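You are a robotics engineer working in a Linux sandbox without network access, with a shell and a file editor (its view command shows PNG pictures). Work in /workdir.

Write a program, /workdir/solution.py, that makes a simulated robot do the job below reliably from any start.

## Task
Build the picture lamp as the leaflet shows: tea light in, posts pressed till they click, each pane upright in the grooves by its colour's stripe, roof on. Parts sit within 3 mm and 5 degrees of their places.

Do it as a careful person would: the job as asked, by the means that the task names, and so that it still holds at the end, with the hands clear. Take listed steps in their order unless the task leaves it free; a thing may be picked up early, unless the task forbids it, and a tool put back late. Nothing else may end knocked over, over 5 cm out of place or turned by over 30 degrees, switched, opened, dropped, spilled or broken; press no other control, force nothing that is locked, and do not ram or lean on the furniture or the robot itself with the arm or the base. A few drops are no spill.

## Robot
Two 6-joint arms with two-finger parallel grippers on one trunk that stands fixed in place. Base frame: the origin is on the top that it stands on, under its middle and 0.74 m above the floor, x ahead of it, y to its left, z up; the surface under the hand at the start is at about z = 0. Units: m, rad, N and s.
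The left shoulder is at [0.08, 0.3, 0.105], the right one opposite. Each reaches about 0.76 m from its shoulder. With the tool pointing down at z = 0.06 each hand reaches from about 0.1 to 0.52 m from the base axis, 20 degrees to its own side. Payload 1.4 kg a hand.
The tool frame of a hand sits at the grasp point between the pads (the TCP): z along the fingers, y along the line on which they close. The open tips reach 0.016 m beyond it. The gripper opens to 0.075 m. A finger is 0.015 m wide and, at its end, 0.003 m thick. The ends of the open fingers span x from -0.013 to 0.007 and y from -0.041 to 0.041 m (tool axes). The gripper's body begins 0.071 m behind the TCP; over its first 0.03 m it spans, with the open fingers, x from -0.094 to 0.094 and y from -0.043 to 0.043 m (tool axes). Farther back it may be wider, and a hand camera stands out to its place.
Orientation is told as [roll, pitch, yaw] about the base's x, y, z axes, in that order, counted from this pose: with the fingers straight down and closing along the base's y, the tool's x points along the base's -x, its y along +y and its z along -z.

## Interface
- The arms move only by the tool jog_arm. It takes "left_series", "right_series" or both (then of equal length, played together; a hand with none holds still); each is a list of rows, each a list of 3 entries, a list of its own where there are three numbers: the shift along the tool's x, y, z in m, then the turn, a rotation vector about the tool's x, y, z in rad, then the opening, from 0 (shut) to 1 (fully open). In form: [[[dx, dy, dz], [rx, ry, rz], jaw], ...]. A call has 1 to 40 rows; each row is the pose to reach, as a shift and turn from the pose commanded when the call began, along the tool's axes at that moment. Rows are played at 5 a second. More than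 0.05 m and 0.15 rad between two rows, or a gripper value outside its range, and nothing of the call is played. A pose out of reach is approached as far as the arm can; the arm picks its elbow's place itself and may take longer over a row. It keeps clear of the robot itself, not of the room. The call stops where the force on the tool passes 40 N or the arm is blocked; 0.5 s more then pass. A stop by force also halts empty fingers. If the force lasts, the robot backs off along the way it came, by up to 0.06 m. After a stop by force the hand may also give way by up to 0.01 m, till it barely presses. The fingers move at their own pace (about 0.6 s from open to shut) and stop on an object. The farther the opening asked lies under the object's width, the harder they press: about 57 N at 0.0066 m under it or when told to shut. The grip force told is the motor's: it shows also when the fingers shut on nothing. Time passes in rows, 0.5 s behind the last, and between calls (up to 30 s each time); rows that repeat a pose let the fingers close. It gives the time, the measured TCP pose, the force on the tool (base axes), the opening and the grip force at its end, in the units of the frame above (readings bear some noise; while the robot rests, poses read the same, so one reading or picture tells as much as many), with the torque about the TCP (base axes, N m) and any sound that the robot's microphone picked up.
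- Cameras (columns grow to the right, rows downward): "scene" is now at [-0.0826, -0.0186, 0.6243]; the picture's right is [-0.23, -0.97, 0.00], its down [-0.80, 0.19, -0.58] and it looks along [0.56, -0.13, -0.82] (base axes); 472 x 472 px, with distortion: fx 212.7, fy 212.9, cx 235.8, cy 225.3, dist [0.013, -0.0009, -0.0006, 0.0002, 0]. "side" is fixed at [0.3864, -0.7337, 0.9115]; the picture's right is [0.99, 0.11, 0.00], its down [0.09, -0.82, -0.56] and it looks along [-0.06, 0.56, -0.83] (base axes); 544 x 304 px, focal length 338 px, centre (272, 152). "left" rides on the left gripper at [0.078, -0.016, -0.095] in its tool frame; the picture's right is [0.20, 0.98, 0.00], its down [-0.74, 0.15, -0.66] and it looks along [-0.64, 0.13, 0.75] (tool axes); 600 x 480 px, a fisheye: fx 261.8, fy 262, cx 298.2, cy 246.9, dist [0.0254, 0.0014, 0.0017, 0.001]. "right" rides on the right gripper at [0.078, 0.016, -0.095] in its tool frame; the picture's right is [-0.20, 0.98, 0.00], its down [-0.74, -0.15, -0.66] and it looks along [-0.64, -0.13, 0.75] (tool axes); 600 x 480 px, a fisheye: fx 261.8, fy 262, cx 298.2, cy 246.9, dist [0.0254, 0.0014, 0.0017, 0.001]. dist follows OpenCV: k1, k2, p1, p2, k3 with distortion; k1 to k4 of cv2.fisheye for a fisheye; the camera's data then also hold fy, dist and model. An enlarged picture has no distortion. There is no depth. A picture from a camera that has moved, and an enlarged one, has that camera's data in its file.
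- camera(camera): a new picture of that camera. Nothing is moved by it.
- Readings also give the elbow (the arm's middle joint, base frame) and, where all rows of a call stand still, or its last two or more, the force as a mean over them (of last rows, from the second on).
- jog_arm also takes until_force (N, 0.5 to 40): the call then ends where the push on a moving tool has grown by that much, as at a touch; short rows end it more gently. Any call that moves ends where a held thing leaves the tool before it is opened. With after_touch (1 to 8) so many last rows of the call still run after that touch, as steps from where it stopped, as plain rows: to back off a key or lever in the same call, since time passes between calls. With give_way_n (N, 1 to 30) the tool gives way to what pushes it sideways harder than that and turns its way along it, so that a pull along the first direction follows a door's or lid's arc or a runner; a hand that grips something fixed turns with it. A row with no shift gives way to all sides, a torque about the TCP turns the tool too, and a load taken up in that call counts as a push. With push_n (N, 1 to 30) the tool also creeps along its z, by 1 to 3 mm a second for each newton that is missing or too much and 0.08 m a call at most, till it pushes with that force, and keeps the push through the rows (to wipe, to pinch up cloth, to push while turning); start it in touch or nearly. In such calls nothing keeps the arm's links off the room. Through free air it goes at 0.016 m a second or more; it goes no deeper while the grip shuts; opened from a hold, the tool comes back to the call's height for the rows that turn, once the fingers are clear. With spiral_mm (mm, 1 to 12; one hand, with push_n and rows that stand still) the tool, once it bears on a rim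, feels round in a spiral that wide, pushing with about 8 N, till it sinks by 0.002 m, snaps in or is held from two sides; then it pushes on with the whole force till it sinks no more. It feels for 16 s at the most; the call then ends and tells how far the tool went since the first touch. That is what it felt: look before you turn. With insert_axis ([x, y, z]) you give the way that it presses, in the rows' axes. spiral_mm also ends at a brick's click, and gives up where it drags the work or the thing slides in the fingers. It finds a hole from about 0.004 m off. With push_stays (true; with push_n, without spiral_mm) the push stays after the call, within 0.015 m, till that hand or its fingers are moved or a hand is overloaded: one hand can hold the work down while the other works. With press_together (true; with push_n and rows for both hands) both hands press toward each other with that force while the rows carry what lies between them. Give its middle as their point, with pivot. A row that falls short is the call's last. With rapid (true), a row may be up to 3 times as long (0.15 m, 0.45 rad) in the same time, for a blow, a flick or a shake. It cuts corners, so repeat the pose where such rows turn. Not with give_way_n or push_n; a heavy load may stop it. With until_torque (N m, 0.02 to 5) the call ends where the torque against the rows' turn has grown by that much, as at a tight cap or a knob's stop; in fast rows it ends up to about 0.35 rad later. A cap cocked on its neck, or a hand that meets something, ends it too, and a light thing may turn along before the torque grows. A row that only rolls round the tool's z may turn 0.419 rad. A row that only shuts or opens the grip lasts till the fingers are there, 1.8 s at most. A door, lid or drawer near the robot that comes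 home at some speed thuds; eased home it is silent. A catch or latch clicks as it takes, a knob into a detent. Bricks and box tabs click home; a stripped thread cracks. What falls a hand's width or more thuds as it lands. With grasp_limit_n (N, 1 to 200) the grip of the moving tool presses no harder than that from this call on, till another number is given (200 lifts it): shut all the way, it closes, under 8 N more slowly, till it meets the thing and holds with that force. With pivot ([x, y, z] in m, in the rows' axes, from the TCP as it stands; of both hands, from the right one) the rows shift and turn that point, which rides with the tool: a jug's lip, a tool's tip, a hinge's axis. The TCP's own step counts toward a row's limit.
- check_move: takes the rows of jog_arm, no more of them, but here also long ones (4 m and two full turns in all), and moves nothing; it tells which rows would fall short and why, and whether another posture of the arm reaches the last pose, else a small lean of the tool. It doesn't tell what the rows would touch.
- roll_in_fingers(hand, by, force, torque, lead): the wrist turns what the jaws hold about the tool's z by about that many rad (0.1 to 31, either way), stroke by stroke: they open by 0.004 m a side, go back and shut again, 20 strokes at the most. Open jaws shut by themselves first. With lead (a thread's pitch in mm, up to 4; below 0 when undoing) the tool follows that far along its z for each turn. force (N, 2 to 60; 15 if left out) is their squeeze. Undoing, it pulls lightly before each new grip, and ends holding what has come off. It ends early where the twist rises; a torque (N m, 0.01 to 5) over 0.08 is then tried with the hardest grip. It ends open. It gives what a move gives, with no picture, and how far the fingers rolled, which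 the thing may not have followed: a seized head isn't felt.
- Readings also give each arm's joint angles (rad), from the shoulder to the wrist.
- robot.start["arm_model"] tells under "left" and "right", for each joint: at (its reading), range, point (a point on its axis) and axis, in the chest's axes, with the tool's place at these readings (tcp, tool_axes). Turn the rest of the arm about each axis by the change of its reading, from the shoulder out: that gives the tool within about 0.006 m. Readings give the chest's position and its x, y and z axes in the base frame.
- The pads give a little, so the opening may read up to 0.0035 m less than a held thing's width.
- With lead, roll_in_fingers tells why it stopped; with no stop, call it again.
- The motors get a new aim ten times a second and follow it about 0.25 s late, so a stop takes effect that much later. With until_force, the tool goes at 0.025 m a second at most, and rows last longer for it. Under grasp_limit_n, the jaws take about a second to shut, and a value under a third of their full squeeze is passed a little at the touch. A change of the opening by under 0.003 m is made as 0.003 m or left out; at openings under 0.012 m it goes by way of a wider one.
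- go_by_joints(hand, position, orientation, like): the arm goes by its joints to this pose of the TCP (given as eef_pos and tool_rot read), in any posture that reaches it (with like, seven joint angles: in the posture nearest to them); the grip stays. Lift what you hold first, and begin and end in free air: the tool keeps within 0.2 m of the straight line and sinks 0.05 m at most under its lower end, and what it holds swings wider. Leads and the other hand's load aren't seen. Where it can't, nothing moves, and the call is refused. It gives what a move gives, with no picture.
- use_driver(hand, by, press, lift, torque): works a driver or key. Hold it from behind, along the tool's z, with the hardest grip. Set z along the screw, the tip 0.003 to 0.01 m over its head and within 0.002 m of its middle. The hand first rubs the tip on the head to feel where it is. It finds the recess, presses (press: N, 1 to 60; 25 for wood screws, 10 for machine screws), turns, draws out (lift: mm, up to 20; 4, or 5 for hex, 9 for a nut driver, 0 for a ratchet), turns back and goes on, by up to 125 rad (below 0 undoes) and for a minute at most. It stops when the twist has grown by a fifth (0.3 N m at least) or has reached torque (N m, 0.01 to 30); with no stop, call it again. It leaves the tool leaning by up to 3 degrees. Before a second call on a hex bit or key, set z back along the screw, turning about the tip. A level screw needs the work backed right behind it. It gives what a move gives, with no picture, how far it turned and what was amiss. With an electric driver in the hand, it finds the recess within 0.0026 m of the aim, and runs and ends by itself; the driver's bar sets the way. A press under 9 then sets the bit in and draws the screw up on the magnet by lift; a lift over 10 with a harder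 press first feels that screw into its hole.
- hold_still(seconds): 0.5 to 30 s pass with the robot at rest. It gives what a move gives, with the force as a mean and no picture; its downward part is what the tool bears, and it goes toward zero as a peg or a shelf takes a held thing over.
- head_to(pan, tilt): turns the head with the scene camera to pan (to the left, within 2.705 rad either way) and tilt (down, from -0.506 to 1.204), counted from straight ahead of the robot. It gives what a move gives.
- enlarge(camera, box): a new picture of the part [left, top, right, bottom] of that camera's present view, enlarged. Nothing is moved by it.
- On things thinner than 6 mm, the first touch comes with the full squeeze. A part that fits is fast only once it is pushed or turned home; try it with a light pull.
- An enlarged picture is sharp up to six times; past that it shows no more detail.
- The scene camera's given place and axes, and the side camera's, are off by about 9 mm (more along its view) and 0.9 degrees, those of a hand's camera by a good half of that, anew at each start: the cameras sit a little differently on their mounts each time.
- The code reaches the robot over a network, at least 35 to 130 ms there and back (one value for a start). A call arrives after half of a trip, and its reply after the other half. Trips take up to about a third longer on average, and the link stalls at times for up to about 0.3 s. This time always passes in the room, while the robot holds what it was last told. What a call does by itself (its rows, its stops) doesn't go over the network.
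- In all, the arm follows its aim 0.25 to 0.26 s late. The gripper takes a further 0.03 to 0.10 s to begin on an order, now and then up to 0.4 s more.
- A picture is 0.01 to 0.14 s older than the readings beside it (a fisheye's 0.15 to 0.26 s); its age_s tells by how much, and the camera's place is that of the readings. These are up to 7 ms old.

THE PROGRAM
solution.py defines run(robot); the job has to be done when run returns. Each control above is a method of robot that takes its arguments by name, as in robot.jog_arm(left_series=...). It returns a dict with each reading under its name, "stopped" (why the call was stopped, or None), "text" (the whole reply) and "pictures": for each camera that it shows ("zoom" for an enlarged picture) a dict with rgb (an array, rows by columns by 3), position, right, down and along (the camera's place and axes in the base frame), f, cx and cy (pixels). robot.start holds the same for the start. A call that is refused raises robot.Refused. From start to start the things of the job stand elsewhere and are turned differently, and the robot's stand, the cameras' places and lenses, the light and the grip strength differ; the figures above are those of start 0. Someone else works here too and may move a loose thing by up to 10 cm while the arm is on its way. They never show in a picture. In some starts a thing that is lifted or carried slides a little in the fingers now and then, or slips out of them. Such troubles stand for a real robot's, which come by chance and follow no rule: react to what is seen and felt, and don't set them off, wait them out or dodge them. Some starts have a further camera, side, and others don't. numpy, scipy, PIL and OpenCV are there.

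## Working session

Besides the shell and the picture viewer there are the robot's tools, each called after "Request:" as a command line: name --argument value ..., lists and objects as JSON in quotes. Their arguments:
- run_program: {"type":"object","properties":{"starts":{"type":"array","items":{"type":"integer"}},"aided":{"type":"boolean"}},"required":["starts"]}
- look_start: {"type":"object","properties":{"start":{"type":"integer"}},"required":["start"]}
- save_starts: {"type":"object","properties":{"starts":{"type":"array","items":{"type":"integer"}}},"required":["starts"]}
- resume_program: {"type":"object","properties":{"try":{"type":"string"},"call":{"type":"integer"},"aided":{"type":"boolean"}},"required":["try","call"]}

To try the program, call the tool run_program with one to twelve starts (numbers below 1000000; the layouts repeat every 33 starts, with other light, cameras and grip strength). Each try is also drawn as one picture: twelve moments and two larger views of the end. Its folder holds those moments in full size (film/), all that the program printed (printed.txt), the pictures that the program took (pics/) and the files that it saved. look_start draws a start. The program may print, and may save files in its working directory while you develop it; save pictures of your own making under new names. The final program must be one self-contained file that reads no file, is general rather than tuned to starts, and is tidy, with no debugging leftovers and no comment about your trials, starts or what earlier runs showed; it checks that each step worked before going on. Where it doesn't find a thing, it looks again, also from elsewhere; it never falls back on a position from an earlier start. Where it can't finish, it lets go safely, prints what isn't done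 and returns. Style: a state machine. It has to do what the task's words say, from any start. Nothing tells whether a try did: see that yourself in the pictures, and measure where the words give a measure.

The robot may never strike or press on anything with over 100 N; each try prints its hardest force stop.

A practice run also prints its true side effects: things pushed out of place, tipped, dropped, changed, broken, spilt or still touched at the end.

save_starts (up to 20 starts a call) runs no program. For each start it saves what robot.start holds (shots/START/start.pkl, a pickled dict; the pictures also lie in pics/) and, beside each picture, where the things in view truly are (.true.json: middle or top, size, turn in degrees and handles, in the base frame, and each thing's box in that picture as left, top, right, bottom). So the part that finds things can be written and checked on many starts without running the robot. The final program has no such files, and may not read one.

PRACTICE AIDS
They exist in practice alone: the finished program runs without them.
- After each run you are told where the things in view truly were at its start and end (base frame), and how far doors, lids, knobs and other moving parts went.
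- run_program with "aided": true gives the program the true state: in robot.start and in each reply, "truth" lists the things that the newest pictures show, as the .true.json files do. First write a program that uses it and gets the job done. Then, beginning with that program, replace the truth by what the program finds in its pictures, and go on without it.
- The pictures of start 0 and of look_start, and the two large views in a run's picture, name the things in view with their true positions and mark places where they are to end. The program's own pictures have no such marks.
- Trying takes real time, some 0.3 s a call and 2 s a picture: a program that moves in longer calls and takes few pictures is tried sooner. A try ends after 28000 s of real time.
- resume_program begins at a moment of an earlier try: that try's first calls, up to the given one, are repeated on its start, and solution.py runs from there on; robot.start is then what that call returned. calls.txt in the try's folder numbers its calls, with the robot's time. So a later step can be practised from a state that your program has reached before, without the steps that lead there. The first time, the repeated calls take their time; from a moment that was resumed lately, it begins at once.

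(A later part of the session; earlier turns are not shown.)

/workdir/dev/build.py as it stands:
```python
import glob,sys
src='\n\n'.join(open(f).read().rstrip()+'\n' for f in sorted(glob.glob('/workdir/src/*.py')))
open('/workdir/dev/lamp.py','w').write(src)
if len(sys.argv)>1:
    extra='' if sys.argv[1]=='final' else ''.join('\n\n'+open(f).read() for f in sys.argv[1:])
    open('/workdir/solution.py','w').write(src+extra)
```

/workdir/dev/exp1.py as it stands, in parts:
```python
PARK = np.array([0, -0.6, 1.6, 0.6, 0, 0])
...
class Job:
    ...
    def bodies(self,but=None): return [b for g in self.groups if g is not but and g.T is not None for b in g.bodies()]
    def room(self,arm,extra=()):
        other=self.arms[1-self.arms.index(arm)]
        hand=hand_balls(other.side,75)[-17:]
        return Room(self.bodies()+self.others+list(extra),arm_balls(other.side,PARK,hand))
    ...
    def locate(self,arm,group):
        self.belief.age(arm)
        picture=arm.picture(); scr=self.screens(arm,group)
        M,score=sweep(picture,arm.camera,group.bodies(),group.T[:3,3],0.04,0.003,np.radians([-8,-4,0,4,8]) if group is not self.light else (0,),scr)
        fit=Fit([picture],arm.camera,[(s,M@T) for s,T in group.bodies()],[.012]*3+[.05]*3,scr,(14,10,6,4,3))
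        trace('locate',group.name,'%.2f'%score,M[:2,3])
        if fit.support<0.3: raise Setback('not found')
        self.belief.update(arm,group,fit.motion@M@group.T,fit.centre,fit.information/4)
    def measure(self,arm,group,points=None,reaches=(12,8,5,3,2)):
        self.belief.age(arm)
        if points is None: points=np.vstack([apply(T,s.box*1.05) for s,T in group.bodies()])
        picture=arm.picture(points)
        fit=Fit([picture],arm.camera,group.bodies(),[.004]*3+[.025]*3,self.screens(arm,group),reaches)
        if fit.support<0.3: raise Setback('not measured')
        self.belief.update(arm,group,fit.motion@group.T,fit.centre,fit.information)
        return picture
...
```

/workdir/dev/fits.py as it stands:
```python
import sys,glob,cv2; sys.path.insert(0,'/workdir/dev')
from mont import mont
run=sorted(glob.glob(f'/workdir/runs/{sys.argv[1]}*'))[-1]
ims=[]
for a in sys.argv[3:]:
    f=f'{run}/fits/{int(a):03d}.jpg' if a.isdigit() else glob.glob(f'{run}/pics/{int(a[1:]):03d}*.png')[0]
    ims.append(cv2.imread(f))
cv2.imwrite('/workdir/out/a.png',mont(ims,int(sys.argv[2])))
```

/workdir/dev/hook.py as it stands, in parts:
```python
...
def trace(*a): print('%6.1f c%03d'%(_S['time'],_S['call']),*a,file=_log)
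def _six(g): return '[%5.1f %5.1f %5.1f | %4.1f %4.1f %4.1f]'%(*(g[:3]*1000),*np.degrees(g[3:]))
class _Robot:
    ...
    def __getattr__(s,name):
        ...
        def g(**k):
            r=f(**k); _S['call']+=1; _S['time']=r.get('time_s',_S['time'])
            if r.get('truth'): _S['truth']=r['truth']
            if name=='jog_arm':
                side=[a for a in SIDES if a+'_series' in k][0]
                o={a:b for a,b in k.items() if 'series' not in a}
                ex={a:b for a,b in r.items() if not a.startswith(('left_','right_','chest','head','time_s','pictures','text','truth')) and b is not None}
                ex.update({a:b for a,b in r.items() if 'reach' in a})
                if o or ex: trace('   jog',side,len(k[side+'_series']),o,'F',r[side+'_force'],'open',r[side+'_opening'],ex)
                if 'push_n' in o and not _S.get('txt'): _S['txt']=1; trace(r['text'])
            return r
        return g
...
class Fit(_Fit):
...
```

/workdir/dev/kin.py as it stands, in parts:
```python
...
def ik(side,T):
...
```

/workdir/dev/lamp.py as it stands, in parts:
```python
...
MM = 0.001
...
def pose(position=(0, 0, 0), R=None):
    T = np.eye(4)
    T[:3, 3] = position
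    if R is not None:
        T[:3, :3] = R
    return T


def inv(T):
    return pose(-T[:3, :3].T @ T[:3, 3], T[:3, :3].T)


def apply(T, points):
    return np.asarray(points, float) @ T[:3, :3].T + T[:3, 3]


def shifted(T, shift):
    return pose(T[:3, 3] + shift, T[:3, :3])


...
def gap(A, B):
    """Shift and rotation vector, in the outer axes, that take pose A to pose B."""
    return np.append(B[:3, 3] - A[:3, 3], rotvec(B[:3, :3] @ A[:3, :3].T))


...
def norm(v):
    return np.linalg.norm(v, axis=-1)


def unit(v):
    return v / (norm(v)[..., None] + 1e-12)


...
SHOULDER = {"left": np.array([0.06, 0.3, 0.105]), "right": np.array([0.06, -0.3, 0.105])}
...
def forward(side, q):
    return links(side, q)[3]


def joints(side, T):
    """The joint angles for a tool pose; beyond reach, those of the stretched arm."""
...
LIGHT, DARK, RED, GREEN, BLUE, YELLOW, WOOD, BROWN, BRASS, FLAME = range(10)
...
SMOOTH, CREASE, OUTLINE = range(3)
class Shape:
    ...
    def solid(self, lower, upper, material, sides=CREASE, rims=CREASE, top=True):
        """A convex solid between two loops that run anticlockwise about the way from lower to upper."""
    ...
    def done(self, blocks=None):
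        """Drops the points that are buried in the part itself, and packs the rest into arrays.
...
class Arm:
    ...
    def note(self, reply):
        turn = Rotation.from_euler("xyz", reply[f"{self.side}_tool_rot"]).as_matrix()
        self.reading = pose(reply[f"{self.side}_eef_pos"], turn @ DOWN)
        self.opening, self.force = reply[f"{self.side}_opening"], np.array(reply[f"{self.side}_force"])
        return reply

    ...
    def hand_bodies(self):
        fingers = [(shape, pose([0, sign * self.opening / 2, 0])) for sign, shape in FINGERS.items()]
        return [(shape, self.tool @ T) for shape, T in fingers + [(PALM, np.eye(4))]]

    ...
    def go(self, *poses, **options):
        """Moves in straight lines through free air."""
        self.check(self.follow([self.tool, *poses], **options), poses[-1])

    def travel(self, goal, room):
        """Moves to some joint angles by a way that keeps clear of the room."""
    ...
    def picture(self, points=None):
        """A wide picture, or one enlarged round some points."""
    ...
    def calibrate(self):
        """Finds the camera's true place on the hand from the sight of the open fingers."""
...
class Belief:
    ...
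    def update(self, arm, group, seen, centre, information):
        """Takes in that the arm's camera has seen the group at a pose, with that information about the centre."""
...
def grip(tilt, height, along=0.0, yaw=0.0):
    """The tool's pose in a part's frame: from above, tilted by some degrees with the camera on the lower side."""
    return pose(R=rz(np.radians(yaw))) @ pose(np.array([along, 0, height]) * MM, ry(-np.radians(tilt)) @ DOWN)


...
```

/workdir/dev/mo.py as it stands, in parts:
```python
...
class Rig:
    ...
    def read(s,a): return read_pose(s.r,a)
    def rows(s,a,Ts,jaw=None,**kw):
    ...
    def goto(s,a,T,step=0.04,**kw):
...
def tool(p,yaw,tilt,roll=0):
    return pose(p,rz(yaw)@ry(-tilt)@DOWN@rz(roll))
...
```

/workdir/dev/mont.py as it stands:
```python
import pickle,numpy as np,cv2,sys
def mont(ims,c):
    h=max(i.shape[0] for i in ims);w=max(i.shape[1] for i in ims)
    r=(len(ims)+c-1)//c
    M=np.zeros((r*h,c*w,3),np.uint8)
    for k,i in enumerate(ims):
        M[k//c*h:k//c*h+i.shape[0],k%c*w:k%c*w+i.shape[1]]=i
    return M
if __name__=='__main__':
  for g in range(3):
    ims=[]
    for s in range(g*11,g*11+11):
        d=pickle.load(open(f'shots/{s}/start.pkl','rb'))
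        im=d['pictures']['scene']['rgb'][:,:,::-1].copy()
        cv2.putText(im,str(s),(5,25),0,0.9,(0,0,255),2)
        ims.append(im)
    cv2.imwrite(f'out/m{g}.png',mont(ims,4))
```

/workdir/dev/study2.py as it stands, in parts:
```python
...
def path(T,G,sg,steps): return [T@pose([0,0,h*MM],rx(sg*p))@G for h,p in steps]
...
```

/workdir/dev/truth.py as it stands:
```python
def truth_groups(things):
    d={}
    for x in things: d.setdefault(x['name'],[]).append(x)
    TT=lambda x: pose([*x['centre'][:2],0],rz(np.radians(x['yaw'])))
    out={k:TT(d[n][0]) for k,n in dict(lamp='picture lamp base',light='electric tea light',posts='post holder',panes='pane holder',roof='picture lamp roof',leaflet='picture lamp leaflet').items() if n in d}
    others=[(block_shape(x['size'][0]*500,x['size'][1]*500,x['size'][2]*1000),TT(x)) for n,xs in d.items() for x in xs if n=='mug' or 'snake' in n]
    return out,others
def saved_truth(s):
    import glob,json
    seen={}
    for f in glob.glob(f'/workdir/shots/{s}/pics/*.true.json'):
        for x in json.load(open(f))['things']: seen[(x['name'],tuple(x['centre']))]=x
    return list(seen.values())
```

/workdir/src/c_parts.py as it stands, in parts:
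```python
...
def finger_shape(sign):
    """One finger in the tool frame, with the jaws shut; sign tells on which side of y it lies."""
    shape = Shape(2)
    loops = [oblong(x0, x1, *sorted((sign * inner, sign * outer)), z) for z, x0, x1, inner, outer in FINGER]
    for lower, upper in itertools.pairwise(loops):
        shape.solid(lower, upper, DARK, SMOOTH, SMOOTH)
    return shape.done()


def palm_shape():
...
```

View /workdir/out/a.png

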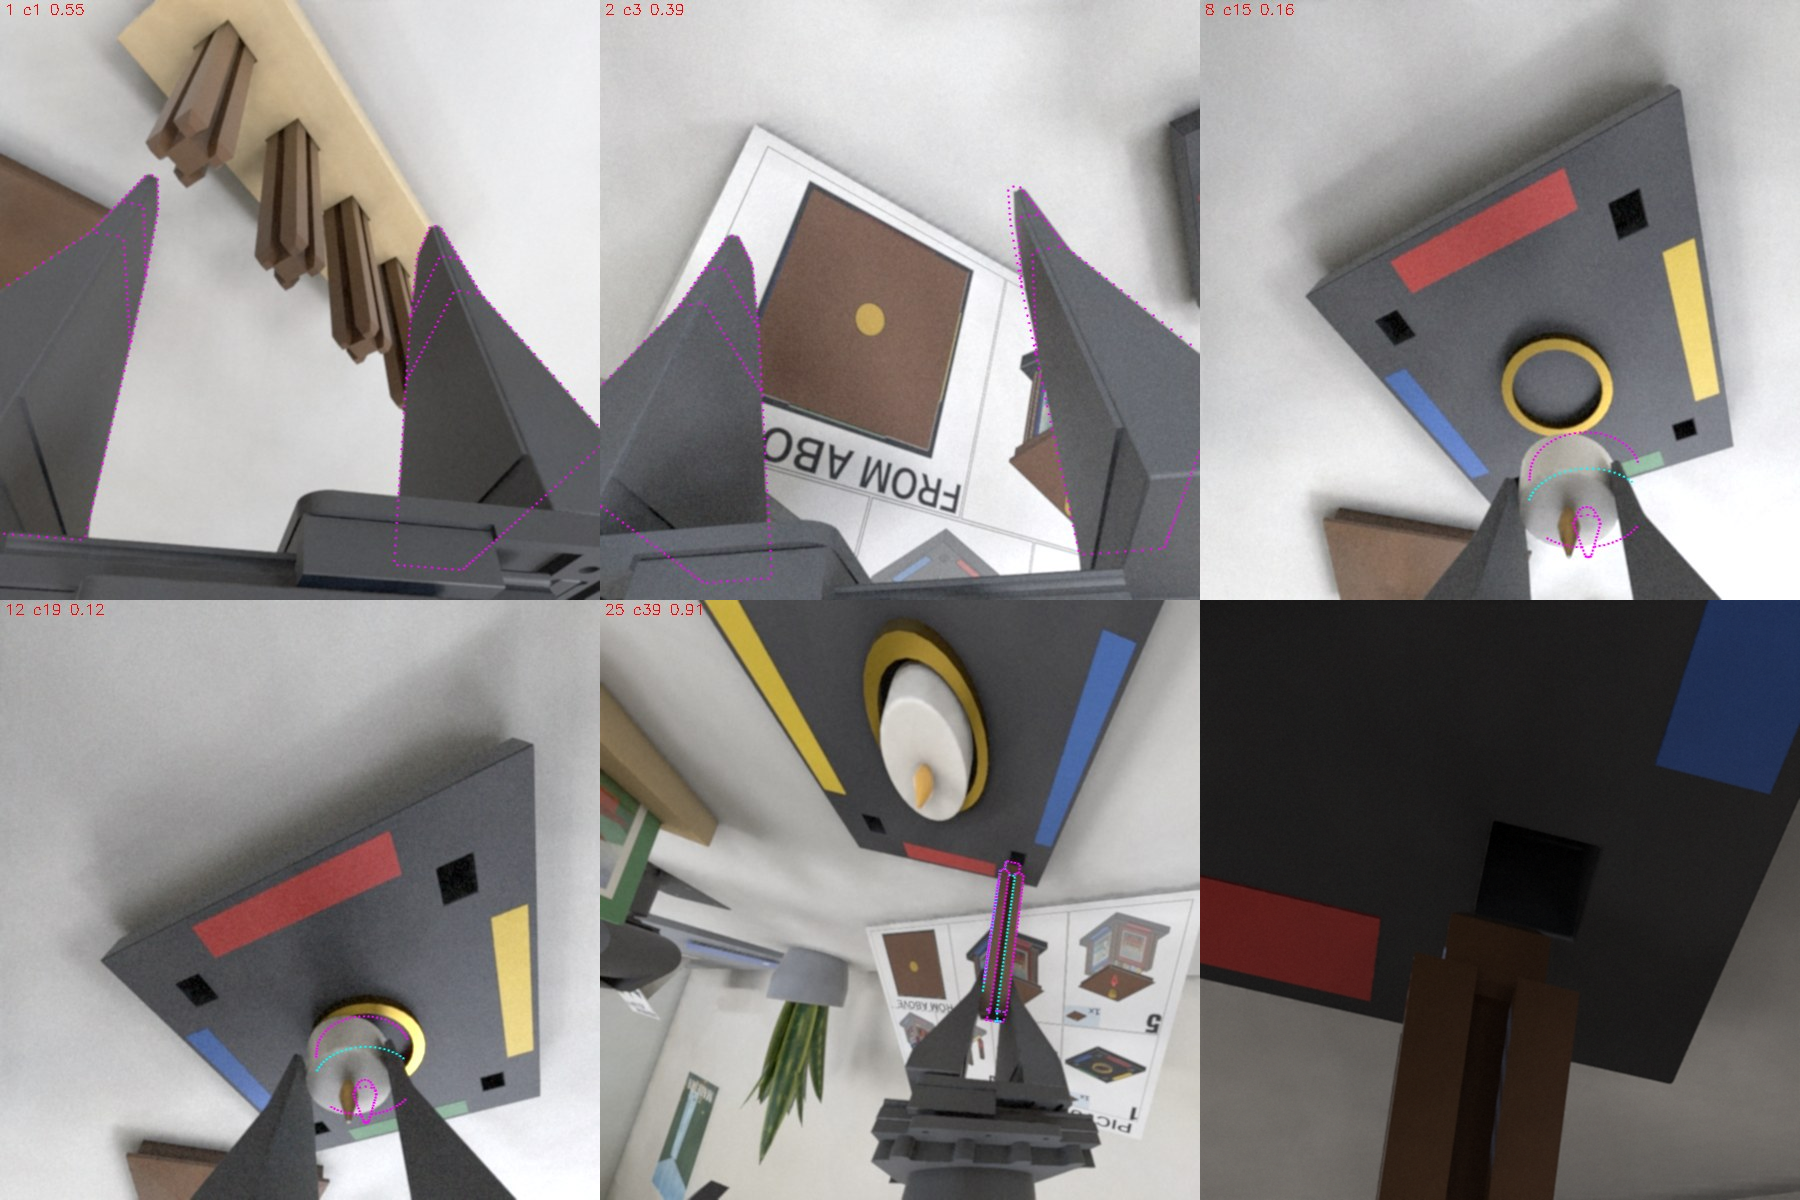

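```bash
cd /workdir
cat runs/008_start8/o.txt | cut -c1-150
cat > solution.py <<'E'
import sys; sys.path.insert(0,'/workdir/dev')
from mo import *
np.set_printoptions(precision=1,suppress=True,linewidth=200)
def run(robot):
    g=Rig(robot); rng=np.random.default_rng(1)
    a='left'; out=open('o.txt','w',buffering=1)
    def rep(tag):
        R=g.read(a); C=g.cmd[a]
        print('%-14s'%tag,'%5.1f'%g.r['time_s'],'lag',' '.join('%5.1f'%v for v in (C[:3,3]-R[:3,3])*1000),'| q',' '.join('%5.1f'%v for v in (ik(a,C)-ik(a,R))*1000),'| F',g.r[a+'_force'],file=out)
    def hold(n=1,s=0.5):
        for i in range(n):
            g.r=robot.hold_still(seconds=s); rep('  hold')
    def mv(d,n=1,rest=0):
        T0=g.cmd[a].copy(); Ts=[]
        for k in range(n):
            T=T0.copy(); T[:3,3]+=np.array(d)/1000*(k+1)/n; Ts.append(T)
        g.rows(a,Ts+Ts[-1:]*rest); rep(f'{d}/{n}+{rest}')
    for T0 in (tool([0.42,0.3,0.26],0,0.7),tool([0.33,0.2,0.26],0.3,0.7)):
        g.goto(a,T0); rep('go'); hold(3); hold(1,2)
        mv([0,0,-40],4); hold(3)
        mv([0,0,-6],2); hold(2)
        mv([0,0,-6],2,5); hold(1)
        mv([2,0,0],1,5); mv([-2,0,0],1,5); mv([0,2,0],1,5); mv([0,-2,0],1,5); mv([0,.6,0],1,5); mv([.6,0,0],1,5)
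        for i in range(4): mv([0,0,-3],3)
        hold(2)
        for i in range(2): mv([0,0,-10],10)
        hold(2)
E
```

```text
go 1.4 [-0.2 -0.8 -2. ] lag [0.2 0.8 2. ] [ 8. -4. -6.] [3.2, -1.5, 1.8]
hold 2.4 [ 0.  -0.3 -1.4] lag [0.  0.3 1.4] [ 3. -3. -3.] [-0.9, -0.3, -1.3]
hold 3.5 [ 0.  -0.3 -1.4] lag [0.  0.3 1.4] [ 3. -3. -3.] [-1.5, 0.6, -2.2]
hold 4.6 [ 0.  -0.3 -1.4] lag [0.  0.3 1.4] [ 3. -3. -3.] [-1.2, -0.7, -3.0]
hold 5.6 [ 0.  -0.3 -1.4] lag [0.  0.3 1.4] [ 3. -3. -3.] [-1.7, -0.7, -3.2]
[1, 0, 0] 6.4 [ 1.5 -0.4 -0.2] lag [-0.5  0.4  0.2] [ 3.  1. -3.] [-4.0, -1.5, -2.3]
  hold 7.5 [ 1.5 -0.4 -0.2] lag [-0.5  0.4  0.2] [ 3.  1. -3.] [-3.2, -0.3, -2.6]
[1, 0, 0] 8.3 [ 3.  -0.7  0.1] lag [-1.   0.7 -0.1] [ 4.  3. -0.] [-4.4, -0.7, -3.4]
  hold 9.3 [ 3.  -0.7  0.1] lag [-1.   0.7 -0.1] [ 4.  3. -0.] [-4.2, 0.1, -3.3]
[-1, 0, 0] 10.1 [ 2.5 -0.8 -0.2] lag [-1.5  0.8  0.2] [ 3.  0. -1.] [2.3, 0.4, 3.3]
  hold 11.2 [ 2.3 -0.6 -0.6] lag [-1.3  0.6  0.6] [ 3. -1. -1.] [2.0, -0.1, 1.8]
[-1, 0, 0] 11.9 [ 1.2 -0.8 -0.5] lag [-1.2  0.8  0.5] [ 3. -1.  1.] [4.1, -0.1, 1.7]
  hold 13.0 [ 1.2 -0.8 -0.5] lag [-1.2  0.8  0.5] [ 3. -1.  1.] [3.6, -1.0, 3.3]
[0, 1, 0] 13.8 [ 0.4  0.7 -0.8] lag [-0.4  0.3  0.8] [ 4. -3. -0.] [3.7, -0.4, 3.1]
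  hold 14.8 [ 0.4  0.7 -0.8] lag [-0.4  0.3  0.8] [ 4. -3. -0.] [4.1, -0.8, 1.7]
[0, -1, 0] 15.7 [-0.1 -0.8 -0.9] lag [0.1 0.8 0.9] [ 2. -3.  3.] [-1.6, 0.8, -3.2]
  hold 16.8 [ 0.2 -0.9 -0.4] lag [-0.2  0.9  0.4] [ 2. -3.  3.] [-2.3, 1.2, -2.9]
[0, 0, -1] 17.5 [ 0.2 -0.7 -0.5] lag [-0.2  0.7 -0.5] [ 3. -3.  3.] [-1.5, 1.2, -2.6]
  hold 18.6 [ 0.2 -0.7 -0.5] lag [-0.2  0.7 -0.5] [ 3. -3.  3.] [-0.8, 0.5, -2.3]
[0, 0, -10] 19.4 [ -1.1  -0.2 -12.2] lag [1.1 0.2 1.2] [  4. -10.   2.] [2.0, 0.2, 1.0]
  hold 20.4 [ -1.   -0.2 -12.2] lag [1.  0.2 1.2] [  4. -10.   2.] [-0.7, -0.1, -1.7]
[0, 0, 0] 21.2 [ -1.   -0.2 -12.2] lag [1.  0.2 1.2] [  4. -10.   2.] [-0.7, -0.2, -0.9]
  hold 22.3 [ -1.   -0.2 -12.2] lag [1.  0.2 1.2] [  4. -10.   2.] [0.3, -0.3, -2.9]
same 23.0 [ -1.   -0.2 -12.2] lag [1.  0.2 1.2] [  4. -10.   2.] [-0.5, 0.5, -2.0]
same 23.8 [ -1.   -0.2 -12.2] lag [1.  0.2 1.2] [  4. -10.   2.] [-1.2, -0.3, -1.5]
same 24.6 [ -1.   -0.2 -12.2] lag [1.  0.2 1.2] [  4. -10.   2.] [-0.2, -0.7, -1.2]
same 25.4 [ -1.   -0.2 -12.2] lag [1.  0.2 1.2] [  4. -10.   2.] [-0.7, -0.2, -1.6]
same 26.1 [ -1.   -0.2 -12.2] lag [1.  0.2 1.2] [  4. -10.   2.] [-0.4, 0.7, -1.4]
same6 27.9 [ -1.   -0.2 -12.2] lag [1.  0.2 1.2] [  4. -10.   2.] [-0.8, -1.0, -1.6]
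```

Request:
run_program --starts '[8,9]'

```text
start 8: the program ran to its end; ended at 86 s after 60 calls; force stops 0; side effects: none; picture: runs/010_start8/film.png
truly, at the start (base frame, m): picture lamp base middle [0.462, -0.121, 0.013], turned 166.0 degrees; electric tea light middle [0.208, -0.071, 0.018], turned 149.0 degrees; red picture pane middle [0.232, -0.323, 0.054], turned -84.0 degrees; blue picture pane middle [0.151, -0.331, 0.054], turned -84.0 degrees; green picture pane middle [0.276, -0.319, 0.054], turned -84.0 degrees; yellow picture pane middle [0.193, -0.327, 0.054], turned -84.0 degrees; picture lamp roof middle [0.499, 0.156, 0.028], turned 6.0 degrees; corner post middle [0.219, 0.225, 0.06], turned -92.0 degrees; corner post middle [0.217, 0.18, 0.06], turned -92.0 degrees; corner post middle [0.215, 0.135, 0.06], turned -92.0 degrees; corner post middle [0.214, 0.09, 0.06], turned -92.0 degrees; pane holder middle [0.212, -0.325, 0.012], turned -84.0 degrees; post holder middle [0.216, 0.157, 0.015], turned -92.0 degrees; picture lamp leaflet middle [0.688, -0.107, 0.133], turned -95.0 degrees; snake plant middle [0.629, -0.655, 0.25], turned -75.0 degrees; mug middle [0.76, 0.558, 0.048], turned 45.0 degrees
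truly, at the end (base frame, m): picture lamp base middle [0.462, -0.121, 0.013], turned 166.0 degrees; electric tea light middle [0.208, -0.071, 0.018], turned 149.0 degrees; red picture pane middle [0.232, -0.323, 0.054], turned -84.0 degrees; blue picture pane middle [0.151, -0.331, 0.054], turned -84.0 degrees; green picture pane middle [0.276, -0.319, 0.054], turned -84.0 degrees; yellow picture pane middle [0.193, -0.327, 0.054], turned -84.0 degrees; picture lamp roof middle [0.499, 0.156, 0.028], turned 6.0 degrees; corner post middle [0.219, 0.225, 0.06], turned -92.0 degrees; corner post middle [0.217, 0.18, 0.06], turned -92.0 degrees; corner post middle [0.215, 0.135, 0.06], turned -92.0 degrees; corner post middle [0.214, 0.09, 0.06], turned -92.0 degrees; post holder middle [0.216, 0.157, 0.015], turned -92.0 degrees; pane holder middle [0.212, -0.325, 0.012], turned -84.0 degrees; picture lamp leaflet middle [0.688, -0.107, 0.133], turned -95.0 degrees; snake plant middle [0.629, -0.655, 0.25], turned -75.0 degrees

start 9: the program ran to its end; ended at 85 s after 60 calls; force stops 0; side effects: none; picture: runs/010_start9/film.png
truly, at the start (base frame, m): picture lamp base middle [0.225, -0.063, 0.013], turned -132.0 degrees; electric tea light middle [0.332, -0.239, 0.018], turned -134.0 degrees; red picture pane middle [0.286, -0.412, 0.054], turned -96.0 degrees; blue picture pane middle [0.205, -0.403, 0.054], turned -96.0 degrees; green picture pane middle [0.33, -0.417, 0.054], turned -96.0 degrees; yellow picture pane middle [0.247, -0.408, 0.054], turned -96.0 degrees; picture lamp roof middle [0.428, 0.117, 0.028], turned -91.0 degrees; corner post middle [0.247, 0.242, 0.06], turned -121.0 degrees; corner post middle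 [0.224, 0.203, 0.06], turned -121.0 degrees; corner post middle [0.201, 0.165, 0.06], turned -121.0 degrees; corner post middle [0.178, 0.126, 0.06], turned -121.0 degrees; pane holder middle [0.266, -0.41, 0.012], turned -96.0 degrees; post holder middle [0.212, 0.184, 0.015], turned -121.0 degrees; mug middle [0.75, 0.48, 0.048], turned 47.0 degrees; picture lamp leaflet middle [0.655, -0.026, 0.133], turned -93.0 degrees
truly, at the end (base frame, m): picture lamp base middle [0.225, -0.063, 0.013], turned -132.0 degrees; electric tea light middle [0.332, -0.239, 0.018], turned -134.0 degrees; red picture pane middle [0.286, -0.412, 0.054], turned -96.0 degrees; blue picture pane middle [0.205, -0.403, 0.054], turned -96.0 degrees; green picture pane middle [0.33, -0.417, 0.054], turned -96.0 degrees; yellow picture pane middle [0.247, -0.408, 0.054], turned -96.0 degrees; picture lamp roof middle [0.428, 0.117, 0.028], turned -91.0 degrees; corner post middle [0.247, 0.242, 0.06], turned -121.0 degrees; corner post middle [0.224, 0.203, 0.06], turned -121.0 degrees; corner post middle [0.201, 0.165, 0.06], turned -121.0 degrees; corner post middle [0.178, 0.126, 0.06], turned -121.0 degrees; pane holder middle [0.266, -0.41, 0.012], turned -96.0 degrees; post holder middle [0.212, 0.184, 0.015], turned -121.0 degrees; picture lamp leaflet middle [0.655, -0.026, 0.133], turned -93.0 degrees
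```

```bash
cd /workdir && cat runs/010_start8/o.txt; head -28 runs/010_start9/o.txt
```

```text
go               1.8 lag   0.7   0.0   1.6 | q  -3.8   0.4  -4.7  -0.6  -7.1   4.7 | F [3.8, -1.2, 4.1]
  hold           2.8 lag   0.7   0.0   1.5 | q  -3.8   0.2  -4.1  -1.0  -7.1   4.7 | F [2.7, -1.2, 3.7]
  hold           3.9 lag   0.7   0.0   1.5 | q  -3.8   0.2  -4.1  -1.0  -7.1   4.7 | F [3.7, -0.5, 3.8]
  hold           5.0 lag   0.7   0.0   1.5 | q  -3.8   0.2  -4.1  -1.0  -7.1   4.7 | F [3.6, -0.3, 2.6]
  hold           7.7 lag   0.7   0.0   1.5 | q  -3.8   0.2  -4.1  -1.0  -7.1   4.7 | F [3.6, -0.6, 4.4]
[0, 0, -40]/4+0   9.1 lag   1.2   1.0   1.1 | q   0.6   1.0  -3.0  -3.0  -2.9   7.3 | F [4.9, 1.6, 3.6]
  hold          10.1 lag   1.2   1.0   1.4 | q   0.5  -0.5  -1.9  -4.6  -2.9   7.3 | F [2.0, -0.7, 1.7]
  hold          11.2 lag   1.2   1.0   1.4 | q   0.5  -0.5  -1.9  -4.6  -2.9   7.3 | F [1.5, 0.3, 1.0]
  hold          12.3 lag   1.2   1.0   1.4 | q   0.5  -0.5  -1.9  -4.6  -2.9   7.3 | F [1.7, -0.1, 1.5]
[0, 0, -6]/2+0  13.2 lag   0.3   0.1   0.7 | q  -2.3  -4.5   4.6  -7.0  -4.1   5.9 | F [2.7, -0.5, 3.2]
  hold          14.3 lag   0.3   0.1   0.7 | q  -2.3  -4.5   4.6  -7.0  -4.1   5.9 | F [4.0, -0.2, 3.0]
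  hold          15.4 lag   0.3   0.1   0.7 | q  -2.3  -4.5   4.6  -7.0  -4.1   5.9 | F [4.0, -0.7, 2.9]
[0, 0, -6]/2+5  17.3 lag   0.5   1.0   0.2 | q   0.0  -3.3   5.0  -7.7  -4.5   5.4 | F [2.7, -0.5, 2.2]
  hold          18.4 lag   0.5   1.0   0.2 | q   0.0  -3.3   5.0  -7.7  -4.5   5.4 | F [3.6, -0.2, 1.6]
[2, 0, 0]/1+5   20.2 lag   1.5   0.9   0.7 | q   0.2   0.9  -0.7  -6.1  -3.1   7.1 | F [-2.3, 0.8, -2.2]
[-2, 0, 0]/1+5  21.9 lag   0.8   1.3   1.1 | q   1.1  -1.4  -0.3  -4.2  -3.8   6.2 | F [-1.6, 1.2, -1.6]
[0, 2, 0]/1+5   23.7 lag   1.0   1.1   1.0 | q   1.1   0.1  -1.8  -3.3  -1.8   8.5 | F [1.0, -0.3, -0.8]
[0, -2, 0]/1+5  25.5 lag   0.9   0.9   1.2 | q   0.6  -0.1  -2.3  -2.5  -2.8   5.1 | F [-0.5, 0.1, -1.6]
[0, 0.6, 0]/1+5  27.4 lag   0.7   0.1   1.0 | q  -2.6  -1.0  -0.7  -3.2  -4.9   4.9 | F [-2.4, 0.0, -3.2]
[0.6, 0, 0]/1+5  29.2 lag   1.3   0.1   1.0 | q  -2.6   1.2  -2.7  -3.5  -4.9   4.9 | F [-2.0, -0.3, -2.0]
[0, 0, -3]/3+0  30.4 lag   1.2   0.0  -0.3 | q  -2.9  -0.1   3.8  -8.6  -5.1   4.6 | F [-0.6, 0.4, 0.0]
[0, 0, -3]/3+0  31.6 lag   0.4   0.6  -0.7 | q  -1.3  -1.6   5.7  -7.1  -5.4   4.3 | F [1.9, 0.2, 2.0]
[0, 0, -3]/3+0  32.7 lag   0.7   0.7   0.6 | q   0.2  -1.3   1.2  -4.8  -2.4   5.5 | F [2.9, -0.1, 2.4]
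[0, 0, -3]/3+0  33.9 lag   0.6   0.3   0.3 | q  -0.7  -3.6   5.4  -8.7  -1.7   6.3 | F [1.8, 0.7, 2.7]
  hold          35.0 lag   0.6   0.3   0.3 | q  -0.7  -3.6   5.4  -8.7  -1.7   6.3 | F [2.7, 0.8, 2.5]
  hold          36.0 lag   0.6   0.3   0.3 | q  -0.7  -3.6   5.4  -8.7  -1.7   6.3 | F [1.4, 0.0, 2.0]
[0, 0, -10]/10+0  38.6 lag   0.7   0.8   0.9 | q   0.5  -1.2  -0.1  -3.6  -2.2   5.8 | F [2.9, 0.2, 2.4]
[0, 0, -10]/10+0  41.2 lag   1.2   0.1   0.6 | q  -2.6  -1.1   1.9  -7.8  -4.9   4.9 | F [2.3, -0.3, 2.4]
  hold          42.2 lag   1.2   0.1   0.6 | q  -1.4  -1.1   1.9  -7.8  -2.2   5.8 | F [2.8, -0.2, 2.1]
  hold          43.3 lag   1.2   0.1   0.6 | q  -1.4  -1.1   1.9  -7.8  -2.2   5.8 | F [3.0, -0.1, 2.1]
go              45.0 lag  -1.2   0.5   1.6 | q  -3.1   4.9 -13.0  16.8  -5.8  -8.0 | F [-0.8, 2.9, -4.2]
  hold          46.0 lag  -0.9   0.1   1.0 | q  -3.9   5.5 -10.9  14.4  -6.1  -8.8 | F [-0.9, 1.8, -3.4]
  hold          47.1 lag  -0.9   0.1   1.0 | q  -3.9   5.5 -10.9  14.4  -6.1  -8.8 | F [0.3, 1.5, -2.5]
  hold          48.2 lag  -0.9   0.1   1.0 | q  -3.9   5.5 -10.9  14.4  -6.1  -8.8 | F [-0.4, 1.6, -2.7]
  hold          50.7 lag  -0.9   0.1   1.0 | q  -3.9   5.5 -10.9  14.4  -6.1  -8.8 | F [0.0, 2.4, -2.7]
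[0, 0, -40]/4+0  52.1 lag   1.1   0.2   0.6 | q   0.2  -0.1   0.0  -4.0  -5.0  -3.3 | F [2.3, -1.2, 4.3]
  hold          53.2 lag   1.2   0.1   0.6 | q   0.0   0.4  -0.3  -4.1  -5.0  -3.4 | F [2.0, -1.4, 1.7]
  hold          54.2 lag   1.2   0.1   0.6 | q   0.0   0.4  -0.3  -4.1  -5.0  -3.4 | F [3.2, -1.0, 3.3]
  hold          55.3 lag   1.2   0.1   0.6 | q   0.0   0.4  -0.3  -4.1  -5.0  -3.4 | F [2.3, -1.6, 2.7]
[0, 0, -6]/2+0  56.3 lag   1.1  -0.5   0.1 | q  -0.5   0.8   0.8  -5.4  -2.3  -2.4 | F [2.6, -2.2, 3.0]
  hold          57.3 lag   1.1  -0.5   0.1 | q  -0.5   0.8   0.8  -5.4  -2.3  -2.4 | F [1.2, -2.2, 2.0]
  hold          58.4 lag   1.1  -0.5   0.1 | q  -0.5   0.8   0.8  -5.4  -2.3  -2.4 | F [2.4, -2.1, 3.2]
[0, 0, -6]/2+5  60.4 lag   1.2   0.3  -0.0 | q   1.2  -0.1   2.1  -5.8  -3.8  -2.6 | F [2.3, -1.5, 2.9]
  hold          61.4 lag   1.2   0.3  -0.0 | q   1.2  -0.1   2.1  -5.8  -3.8  -2.6 | F [3.2, -1.0, 3.3]
[2, 0, 0]/1+5   63.2 lag   1.5  -0.1   0.4 | q   1.9   3.7  -3.3  -3.0  -0.4   2.8 | F [-0.6, 0.3, 0.7]
[-2, 0, 0]/1+5  65.0 lag   0.6   0.5   0.1 | q   1.8   2.8  -2.7   1.5  -1.6  -0.9 | F [2.3, -0.6, 1.2]
[0, 2, 0]/1+5   66.8 lag   0.5   1.2   0.6 | q   4.0  -1.3  -0.4  -1.3   0.1   6.1 | F [2.0, -2.5, 3.3]
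[0, -2, 0]/1+5  68.5 lag   0.8   0.6   0.4 | q   2.6   3.4  -4.3   2.1  -1.2  -0.1 | F [-0.5, 1.6, -2.3]
[0, 0.6, 0]/1+5  70.3 lag   0.9   0.5   0.7 | q   1.9   2.3  -3.8   0.4  -1.9   2.0 | F [1.6, -1.6, 2.2]
[0.6, 0, 0]/1+5  72.1 lag   1.3   0.1   0.6 | q   2.7   4.8  -5.8   0.3   0.8   4.0 | F [1.2, -0.8, -0.9]
[0, 0, -3]/3+0  73.3 lag   0.9  -0.1  -0.1 | q   1.0   0.7   0.9  -4.9   0.2   3.9 | F [1.0, -1.2, 2.8]
[0, 0, -3]/3+0  74.4 lag   1.0   0.3   0.5 | q   2.1  -0.9   0.6  -5.1  -0.6   3.4 | F [1.4, -2.5, 2.5]
[0, 0, -3]/3+0  75.6 lag   0.4   0.5   0.4 | q   2.1  -1.6   0.7  -2.8   0.7   4.9 | F [1.4, -1.8, 2.6]
[0, 0, -3]/3+0  76.8 lag   0.1  -0.3   0.3 | q  -0.5  -2.1   1.5  -3.3   0.9   3.0 | F [1.4, -3.0, 1.4]
  hold          77.8 lag   0.1  -0.3   0.3 | q  -0.5  -2.1   1.5  -3.3   0.9   3.0 | F [1.8, -2.6, 2.6]
  hold          78.9 lag   0.1  -0.3   0.3 | q  -0.5  -2.1   1.5  -3.3   0.9   3.0 | F [1.3, -2.2, 3.3]
[0, 0, -10]/10+0  81.5 lag   0.9  -0.5  -0.0 | q  -0.4   1.9  -0.4  -4.0  -0.5   2.4 | F [1.9, -2.4, 2.0]
[0, 0, -10]/10+0  84.0 lag   1.0  -0.2   1.1 | q   1.0   2.1  -4.9  -0.1  -0.1   2.1 | F [1.6, -1.1, 1.2]
  hold          85.1 lag   1.0  -0.1   1.1 | q   1.3   1.9  -4.7  -0.3   0.1   2.5 | F [0.7, -0.2, -1.5]
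  hold          86.2 lag   1.0  -0.1   1.1 | q   1.3   1.9  -4.7  -0.3   0.1   2.5 | F [1.2, 0.2, 0.5]
go               1.8 lag   1.0   0.7   0.4 | q   2.0  -4.5   7.3 -11.7   1.4   5.4 | F [4.3, -1.3, 3.9]
  hold           2.8 lag   1.0   0.7   0.4 | q   2.0  -4.5   7.3 -11.7   1.4   5.4 | F [3.7, -0.4, 4.1]
  hold           3.8 lag   1.0   0.7   0.4 | q   2.0  -4.5   7.3 -11.7   1.4   5.4 | F [4.0, -0.3, 2.5]
  hold           4.9 lag   1.0   0.7   0.4 | q   2.0  -4.5   7.3 -11.7   1.4   5.4 | F [3.3, 0.0, 3.9]
  hold           7.4 lag   1.0   0.7   0.4 | q   2.0  -4.5   7.3 -11.7   1.4   5.4 | F [3.8, -0.1, 3.6]
[0, 0, -40]/4+0   8.8 lag   0.6   0.3   1.8 | q   0.8  -6.0   3.4  -8.4   1.3   5.3 | F [3.4, -0.2, 4.1]
  hold           9.8 lag   0.6   0.3   1.9 | q   0.8  -5.9   2.9  -8.0   1.3   5.3 | F [3.6, -0.1, 3.0]
  hold          10.8 lag   0.6   0.3   1.9 | q   0.8  -5.9   2.9  -8.0   1.3   5.3 | F [3.0, -0.5, 2.1]
  hold          11.9 lag   0.6   0.3   1.9 | q   0.8  -5.9   2.9  -8.0   1.3   5.3 | F [3.1, 0.6, 2.0]
[0, 0, -6]/2+0  12.8 lag   0.4  -0.1   1.2 | q  -0.6  -7.3   7.0 -10.7   0.4   4.2 | F [5.4, -1.0, 3.3]
  hold          13.9 lag   0.5  -0.1   1.6 | q  -0.8  -7.5   6.0 -10.6  -0.4   3.2 | F [4.2, -0.4, 3.1]
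  hold          14.9 lag   0.5  -0.1   1.6 | q  -0.8  -7.5   6.0 -10.6  -0.4   3.2 | F [3.4, -0.7, 2.5]
[0, 0, -6]/2+5  16.9 lag   1.4   0.3   1.3 | q   0.6  -3.5   3.2 -10.7   0.5   4.3 | F [4.5, 0.1, 2.6]
  hold          17.9 lag   1.4   0.3   1.3 | q   0.6  -3.5   3.2 -10.7   0.5   4.3 | F [3.4, 0.1, 2.7]
[2, 0, 0]/1+5   19.6 lag   2.2   0.7   1.7 | q   2.0  -0.2  -1.3  -9.4   1.2   3.9 | F [-3.5, -0.3, -2.7]
[-2, 0, 0]/1+5  21.4 lag   0.8   0.1   0.7 | q  -0.7  -4.4   5.5 -10.0  -1.3   3.3 | F [2.5, -1.3, 0.3]
[0, 2, 0]/1+5   23.2 lag   0.8   0.9   0.8 | q   3.2  -4.3   5.0  -9.6   3.3   6.3 | F [3.8, -0.6, 2.2]
[0, -2, 0]/1+5  24.9 lag   0.8   0.2   0.7 | q   0.9  -4.5   5.5 -10.1   1.2   1.5 | F [1.3, -0.4, 1.0]
[0, 0.6, 0]/1+5  26.7 lag   0.8   0.4   0.8 | q   1.6  -4.4   5.0  -9.7   1.7   2.0 | F [-1.0, -0.1, -1.0]
[0.6, 0, 0]/1+5  28.4 lag   1.3   0.1   0.5 | q   1.1  -2.7   4.8 -11.1   2.6   3.1 | F [-1.4, -0.7, -0.7]
[0, 0, -3]/3+0  29.6 lag   1.4   0.4   0.5 | q   2.1  -4.1   7.0 -13.9   3.3   4.0 | F [3.1, 0.3, 2.0]
[0, 0, -3]/3+0  30.7 lag   1.1   0.2   1.6 | q   1.4  -4.4   2.8  -9.4   2.8   3.4 | F [3.6, 0.3, 1.9]
[0, 0, -3]/3+0  31.9 lag   1.1   0.3   1.0 | q   1.8  -4.8   5.6 -11.7   3.1   3.7 | F [3.6, 0.3, 3.0]
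[0, 0, -3]/3+0  33.0 lag   1.1   0.6   0.5 | q   2.8  -5.1   7.8 -13.7   3.7   4.5 | F [4.0, -0.7, 2.2]
  hold          34.0 lag   1.1   0.6   0.5 | q   3.1  -6.9  10.3 -16.5   4.5   5.5 | F [4.3, 0.4, 2.7]
  hold          35.1 lag   1.1   0.6   0.5 | q   3.1  -6.9  10.3 -16.5   4.5   5.5 | F [3.7, -0.3, 2.5]
[0, 0, -10]/10+0  37.6 lag   0.7   0.3   0.3 | q   2.0  -6.6   9.9 -14.3   3.9   4.7 | F [2.8, 0.6, 2.7]
[0, 0, -10]/10+0  40.2 lag   0.8  -0.4   0.4 | q  -1.3  -4.4   6.6 -11.2   0.4   2.8 | F [2.8, 0.0, 2.3]
```

```bash
cd /workdir && python3 - <<'E'
s=open('src/c_parts.py').read()
s=s.replace('''        shape.solid(lower, upper, DARK, SMOOTH, SMOOTH)
    return shape.done()
''','''        shape.solid(lower, upper, DARK, SMOOTH, SMOOTH)
    shape.edge_rows = [row for row in shape.edge_rows if abs(row[5]) > 0.3 or row[2] > 15.9 * MM]
    return shape.done()
''')
open('src/c_parts.py','w').write(s)
s=open('dev/hook.py').read()
s=s.replace("ex.update({a:b for a,b in r.items() if 'reach' in a})","ex={a:str(b)[:60] for a,b in ex.items() if not a.startswith('stopped in') and 'joints allow' not in a}")
s=s.replace("                if 'push_n' in o and not _S.get('txt'): _S['txt']=1; trace(r['text'])\n","")
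open('dev/hook.py','w').write(s)
s=open('dev/exp1.py').read()
s=s[:s.index('def run(robot)')]
open('dev/proto.py','w').write(s)
E
cat > dev/exp2.py <<'E'
def run(robot):
    job=Job(robot)
    for arm in job.arms:
        trace('calibrated',arm.calibrate(),_six(gap(arm.given_mount,arm.mount)))
        q=arm.posture
        way=[q,np.array([q[0],-0.25,1.75,1.45,0,0]),np.array([q[0]*.5,-0.6,1.75,1.1,0,0]),PARK]
        arm.go(*(forward(arm.side,a+(b-a)*t) for a,b in itertools.pairwise(way) for t in np.linspace(0,1,11)[1:]),rest=0)
    arm=min(job.arms,key=lambda a:norm(SHOULDER[a.side]-job.lamp.T[:3,3]))
    d=job.lamp.T[:3,3]-SHOULDER[arm.side]; yaw=np.degrees(np.arctan2(d[1],d[0]))
    T=pose(job.lamp.T[:3,3]+unit(d*[1,1,0])*0.04)@grip(30,210,0,yaw+20)
    arm.travel(joints(arm.side,T),job.room(arm))
    job.locate(arm,job.lamp); job.measure(arm,job.lamp)
    out=open('o.txt','w',buffering=1); data=[]
    cmd=arm.reading.copy(); first=None; errors=arm.errors.copy()
    def mv(d,n=1,rest=2):
        nonlocal cmd,first
        rows=[[(cmd[:3,:3].T@np.array(d)*MM*min(k+1,n)/n).tolist(),[0,0,0],1.0] for k in range(n+rest)]
        arm.note(robot.jog_arm(**{arm.side+'_series':rows})); cmd=shifted(cmd,np.array(d)*MM)
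        p=arm.picture(apply(job.lamp.T,job.lamp.shape.box*1.1))
        f=Fit([p],arm.camera,job.lamp.bodies(),[.01]*3+[.05]*3,arm.hand_bodies(),(16,10,6,4,3,2,2))
        true=inv(f.motion)@arm.tool; foot=pose(arm.tool[:3,:3].T@[0,0,-0.085])
        print('%-18s'%f'{d}/{n}+{rest}','%.2f'%f.support,'read-cmd',_six(gap(cmd@foot,arm.reading@foot)),'true-read',_six(gap(arm.tool@foot,true@foot)),'dq',np.round((joints(arm.side,true)-arm.posture)*1000).astype(int),file=out)
    mv([0,0,0]); mv([0,0,0])
    for d,n in [([0,0,-30],3),([0,0,-6],2),([0,0,-6],2),([0,0,3],1),([0,0,-3],1),([2,0,0],1),([2,0,0],1),([-2,0,0],1),([-2,0,0],1),([0,2,0],1),([0,2,0],1),([0,-2,0],1),([0,-2,0],1),([1,0,0],1),([0,1,0],1),([-1,0,0],1),([0,-1,0],1),([0,0,-3],1),([0,0,-3],1),([0,0,-3],1),([0,0,-15],3),([0,0,-20],3),([0,0,-20],3),([0,0,20],3),([0,0,-20],3)]: mv(d,n)
E
python3 dev/build.py dev/proto.py dev/exp2.py dev/hook.py
```

```text
(no output)
```

Request:
run_program --starts '[9,30]' --aided true

```text
start 9: the program ran to its end; ended at 51 s after 61 calls; force stops 0; side effects: none; picture: runs/011_start9/film.png
truly, at the start (base frame, m): picture lamp base middle [0.225, -0.063, 0.013], turned -132.0 degrees; electric tea light middle [0.332, -0.239, 0.018], turned -134.0 degrees; red picture pane middle [0.286, -0.412, 0.054], turned -96.0 degrees; blue picture pane middle [0.205, -0.403, 0.054], turned -96.0 degrees; green picture pane middle [0.33, -0.417, 0.054], turned -96.0 degrees; yellow picture pane middle [0.247, -0.408, 0.054], turned -96.0 degrees; picture lamp roof middle [0.428, 0.117, 0.028], turned -91.0 degrees; corner post middle [0.247, 0.242, 0.06], turned -121.0 degrees; corner post middle [0.224, 0.203, 0.06], turned -121.0 degrees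; corner post middle [0.201, 0.165, 0.06], turned -121.0 degrees; corner post middle [0.178, 0.126, 0.06], turned -121.0 degrees; pane holder middle [0.266, -0.41, 0.012], turned -96.0 degrees; post holder middle [0.212, 0.184, 0.015], turned -121.0 degrees; mug middle [0.75, 0.48, 0.048], turned 47.0 degrees; picture lamp leaflet middle [0.655, -0.026, 0.133], turned -93.0 degrees
truly, at the end (base frame, m): picture lamp base middle [0.225, -0.063, 0.013], turned -132.0 degrees; electric tea light middle [0.332, -0.239, 0.018], turned -134.0 degrees; red picture pane middle [0.286, -0.412, 0.054], turned -96.0 degrees; blue picture pane middle [0.205, -0.403, 0.054], turned -96.0 degrees; green picture pane middle [0.33, -0.417, 0.054], turned -96.0 degrees; yellow picture pane middle [0.247, -0.408, 0.054], turned -96.0 degrees; picture lamp roof middle [0.428, 0.117, 0.028], turned -91.0 degrees; corner post middle [0.247, 0.242, 0.06], turned -121.0 degrees; corner post middle [0.224, 0.203, 0.06], turned -121.0 degrees; corner post middle [0.201, 0.165, 0.06], turned -121.0 degrees; corner post middle [0.178, 0.126, 0.06], turned -121.0 degrees; post holder middle [0.212, 0.184, 0.015], turned -121.0 degrees; pane holder middle [0.266, -0.41, 0.012], turned -96.0 degrees; picture lamp leaflet middle [0.655, -0.026, 0.133], turned -93.0 degrees

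start 30: the program ran to its end; ended at 54 s after 61 calls; force stops 0; side effects: none; picture: runs/011_start30/film.png
truly, at the start (base frame, m): picture lamp base middle [0.366, -0.257, 0.013], turned 33.0 degrees; electric tea light middle [0.153, -0.263, 0.018], turned 157.0 degrees; red picture pane middle [0.326, -0.513, 0.054], turned -94.0 degrees; blue picture pane middle [0.245, -0.508, 0.054], turned -94.0 degrees; green picture pane middle [0.371, -0.516, 0.054], turned -94.0 degrees; yellow picture pane middle [0.287, -0.511, 0.054], turned -94.0 degrees; picture lamp roof middle [0.491, 0.03, 0.028], turned 72.0 degrees; corner post middle [0.211, 0.088, 0.06], turned -54.0 degrees; corner post middle [0.237, 0.052, 0.06], turned -54.0 degrees; corner post middle [0.264, 0.015, 0.06], turned -54.0 degrees; corner post middle [0.29, -0.021, 0.06], turned -54.0 degrees; pane holder middle [0.307, -0.512, 0.012], turned -94.0 degrees; post holder middle [0.25, 0.033, 0.015], turned -54.0 degrees; mug middle [0.706, 0.402, 0.048], turned 54.0 degrees
truly, at the end (base frame, m): picture lamp base middle [0.366, -0.257, 0.013], turned 33.0 degrees; electric tea light middle [0.153, -0.263, 0.018], turned 157.0 degrees; red picture pane middle [0.326, -0.513, 0.054], turned -94.0 degrees; blue picture pane middle [0.245, -0.508, 0.054], turned -94.0 degrees; green picture pane middle [0.371, -0.516, 0.054], turned -94.0 degrees; yellow picture pane middle [0.287, -0.511, 0.054], turned -94.0 degrees; picture lamp roof middle [0.491, 0.03, 0.028], turned 72.0 degrees; corner post middle [0.211, 0.088, 0.06], turned -54.0 degrees; corner post middle [0.237, 0.052, 0.06], turned -54.0 degrees; corner post middle [0.264, 0.015, 0.06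], turned -54.0 degrees; corner post middle [0.29, -0.021, 0.06], turned -54.0 degrees; picture lamp leaflet middle [0.647, -0.321, 0.133], turned -73.0 degrees; pane holder middle [0.307, -0.512, 0.012], turned -94.0 degrees; post holder middle [0.25, 0.033, 0.015], turned -54.0 degrees
```

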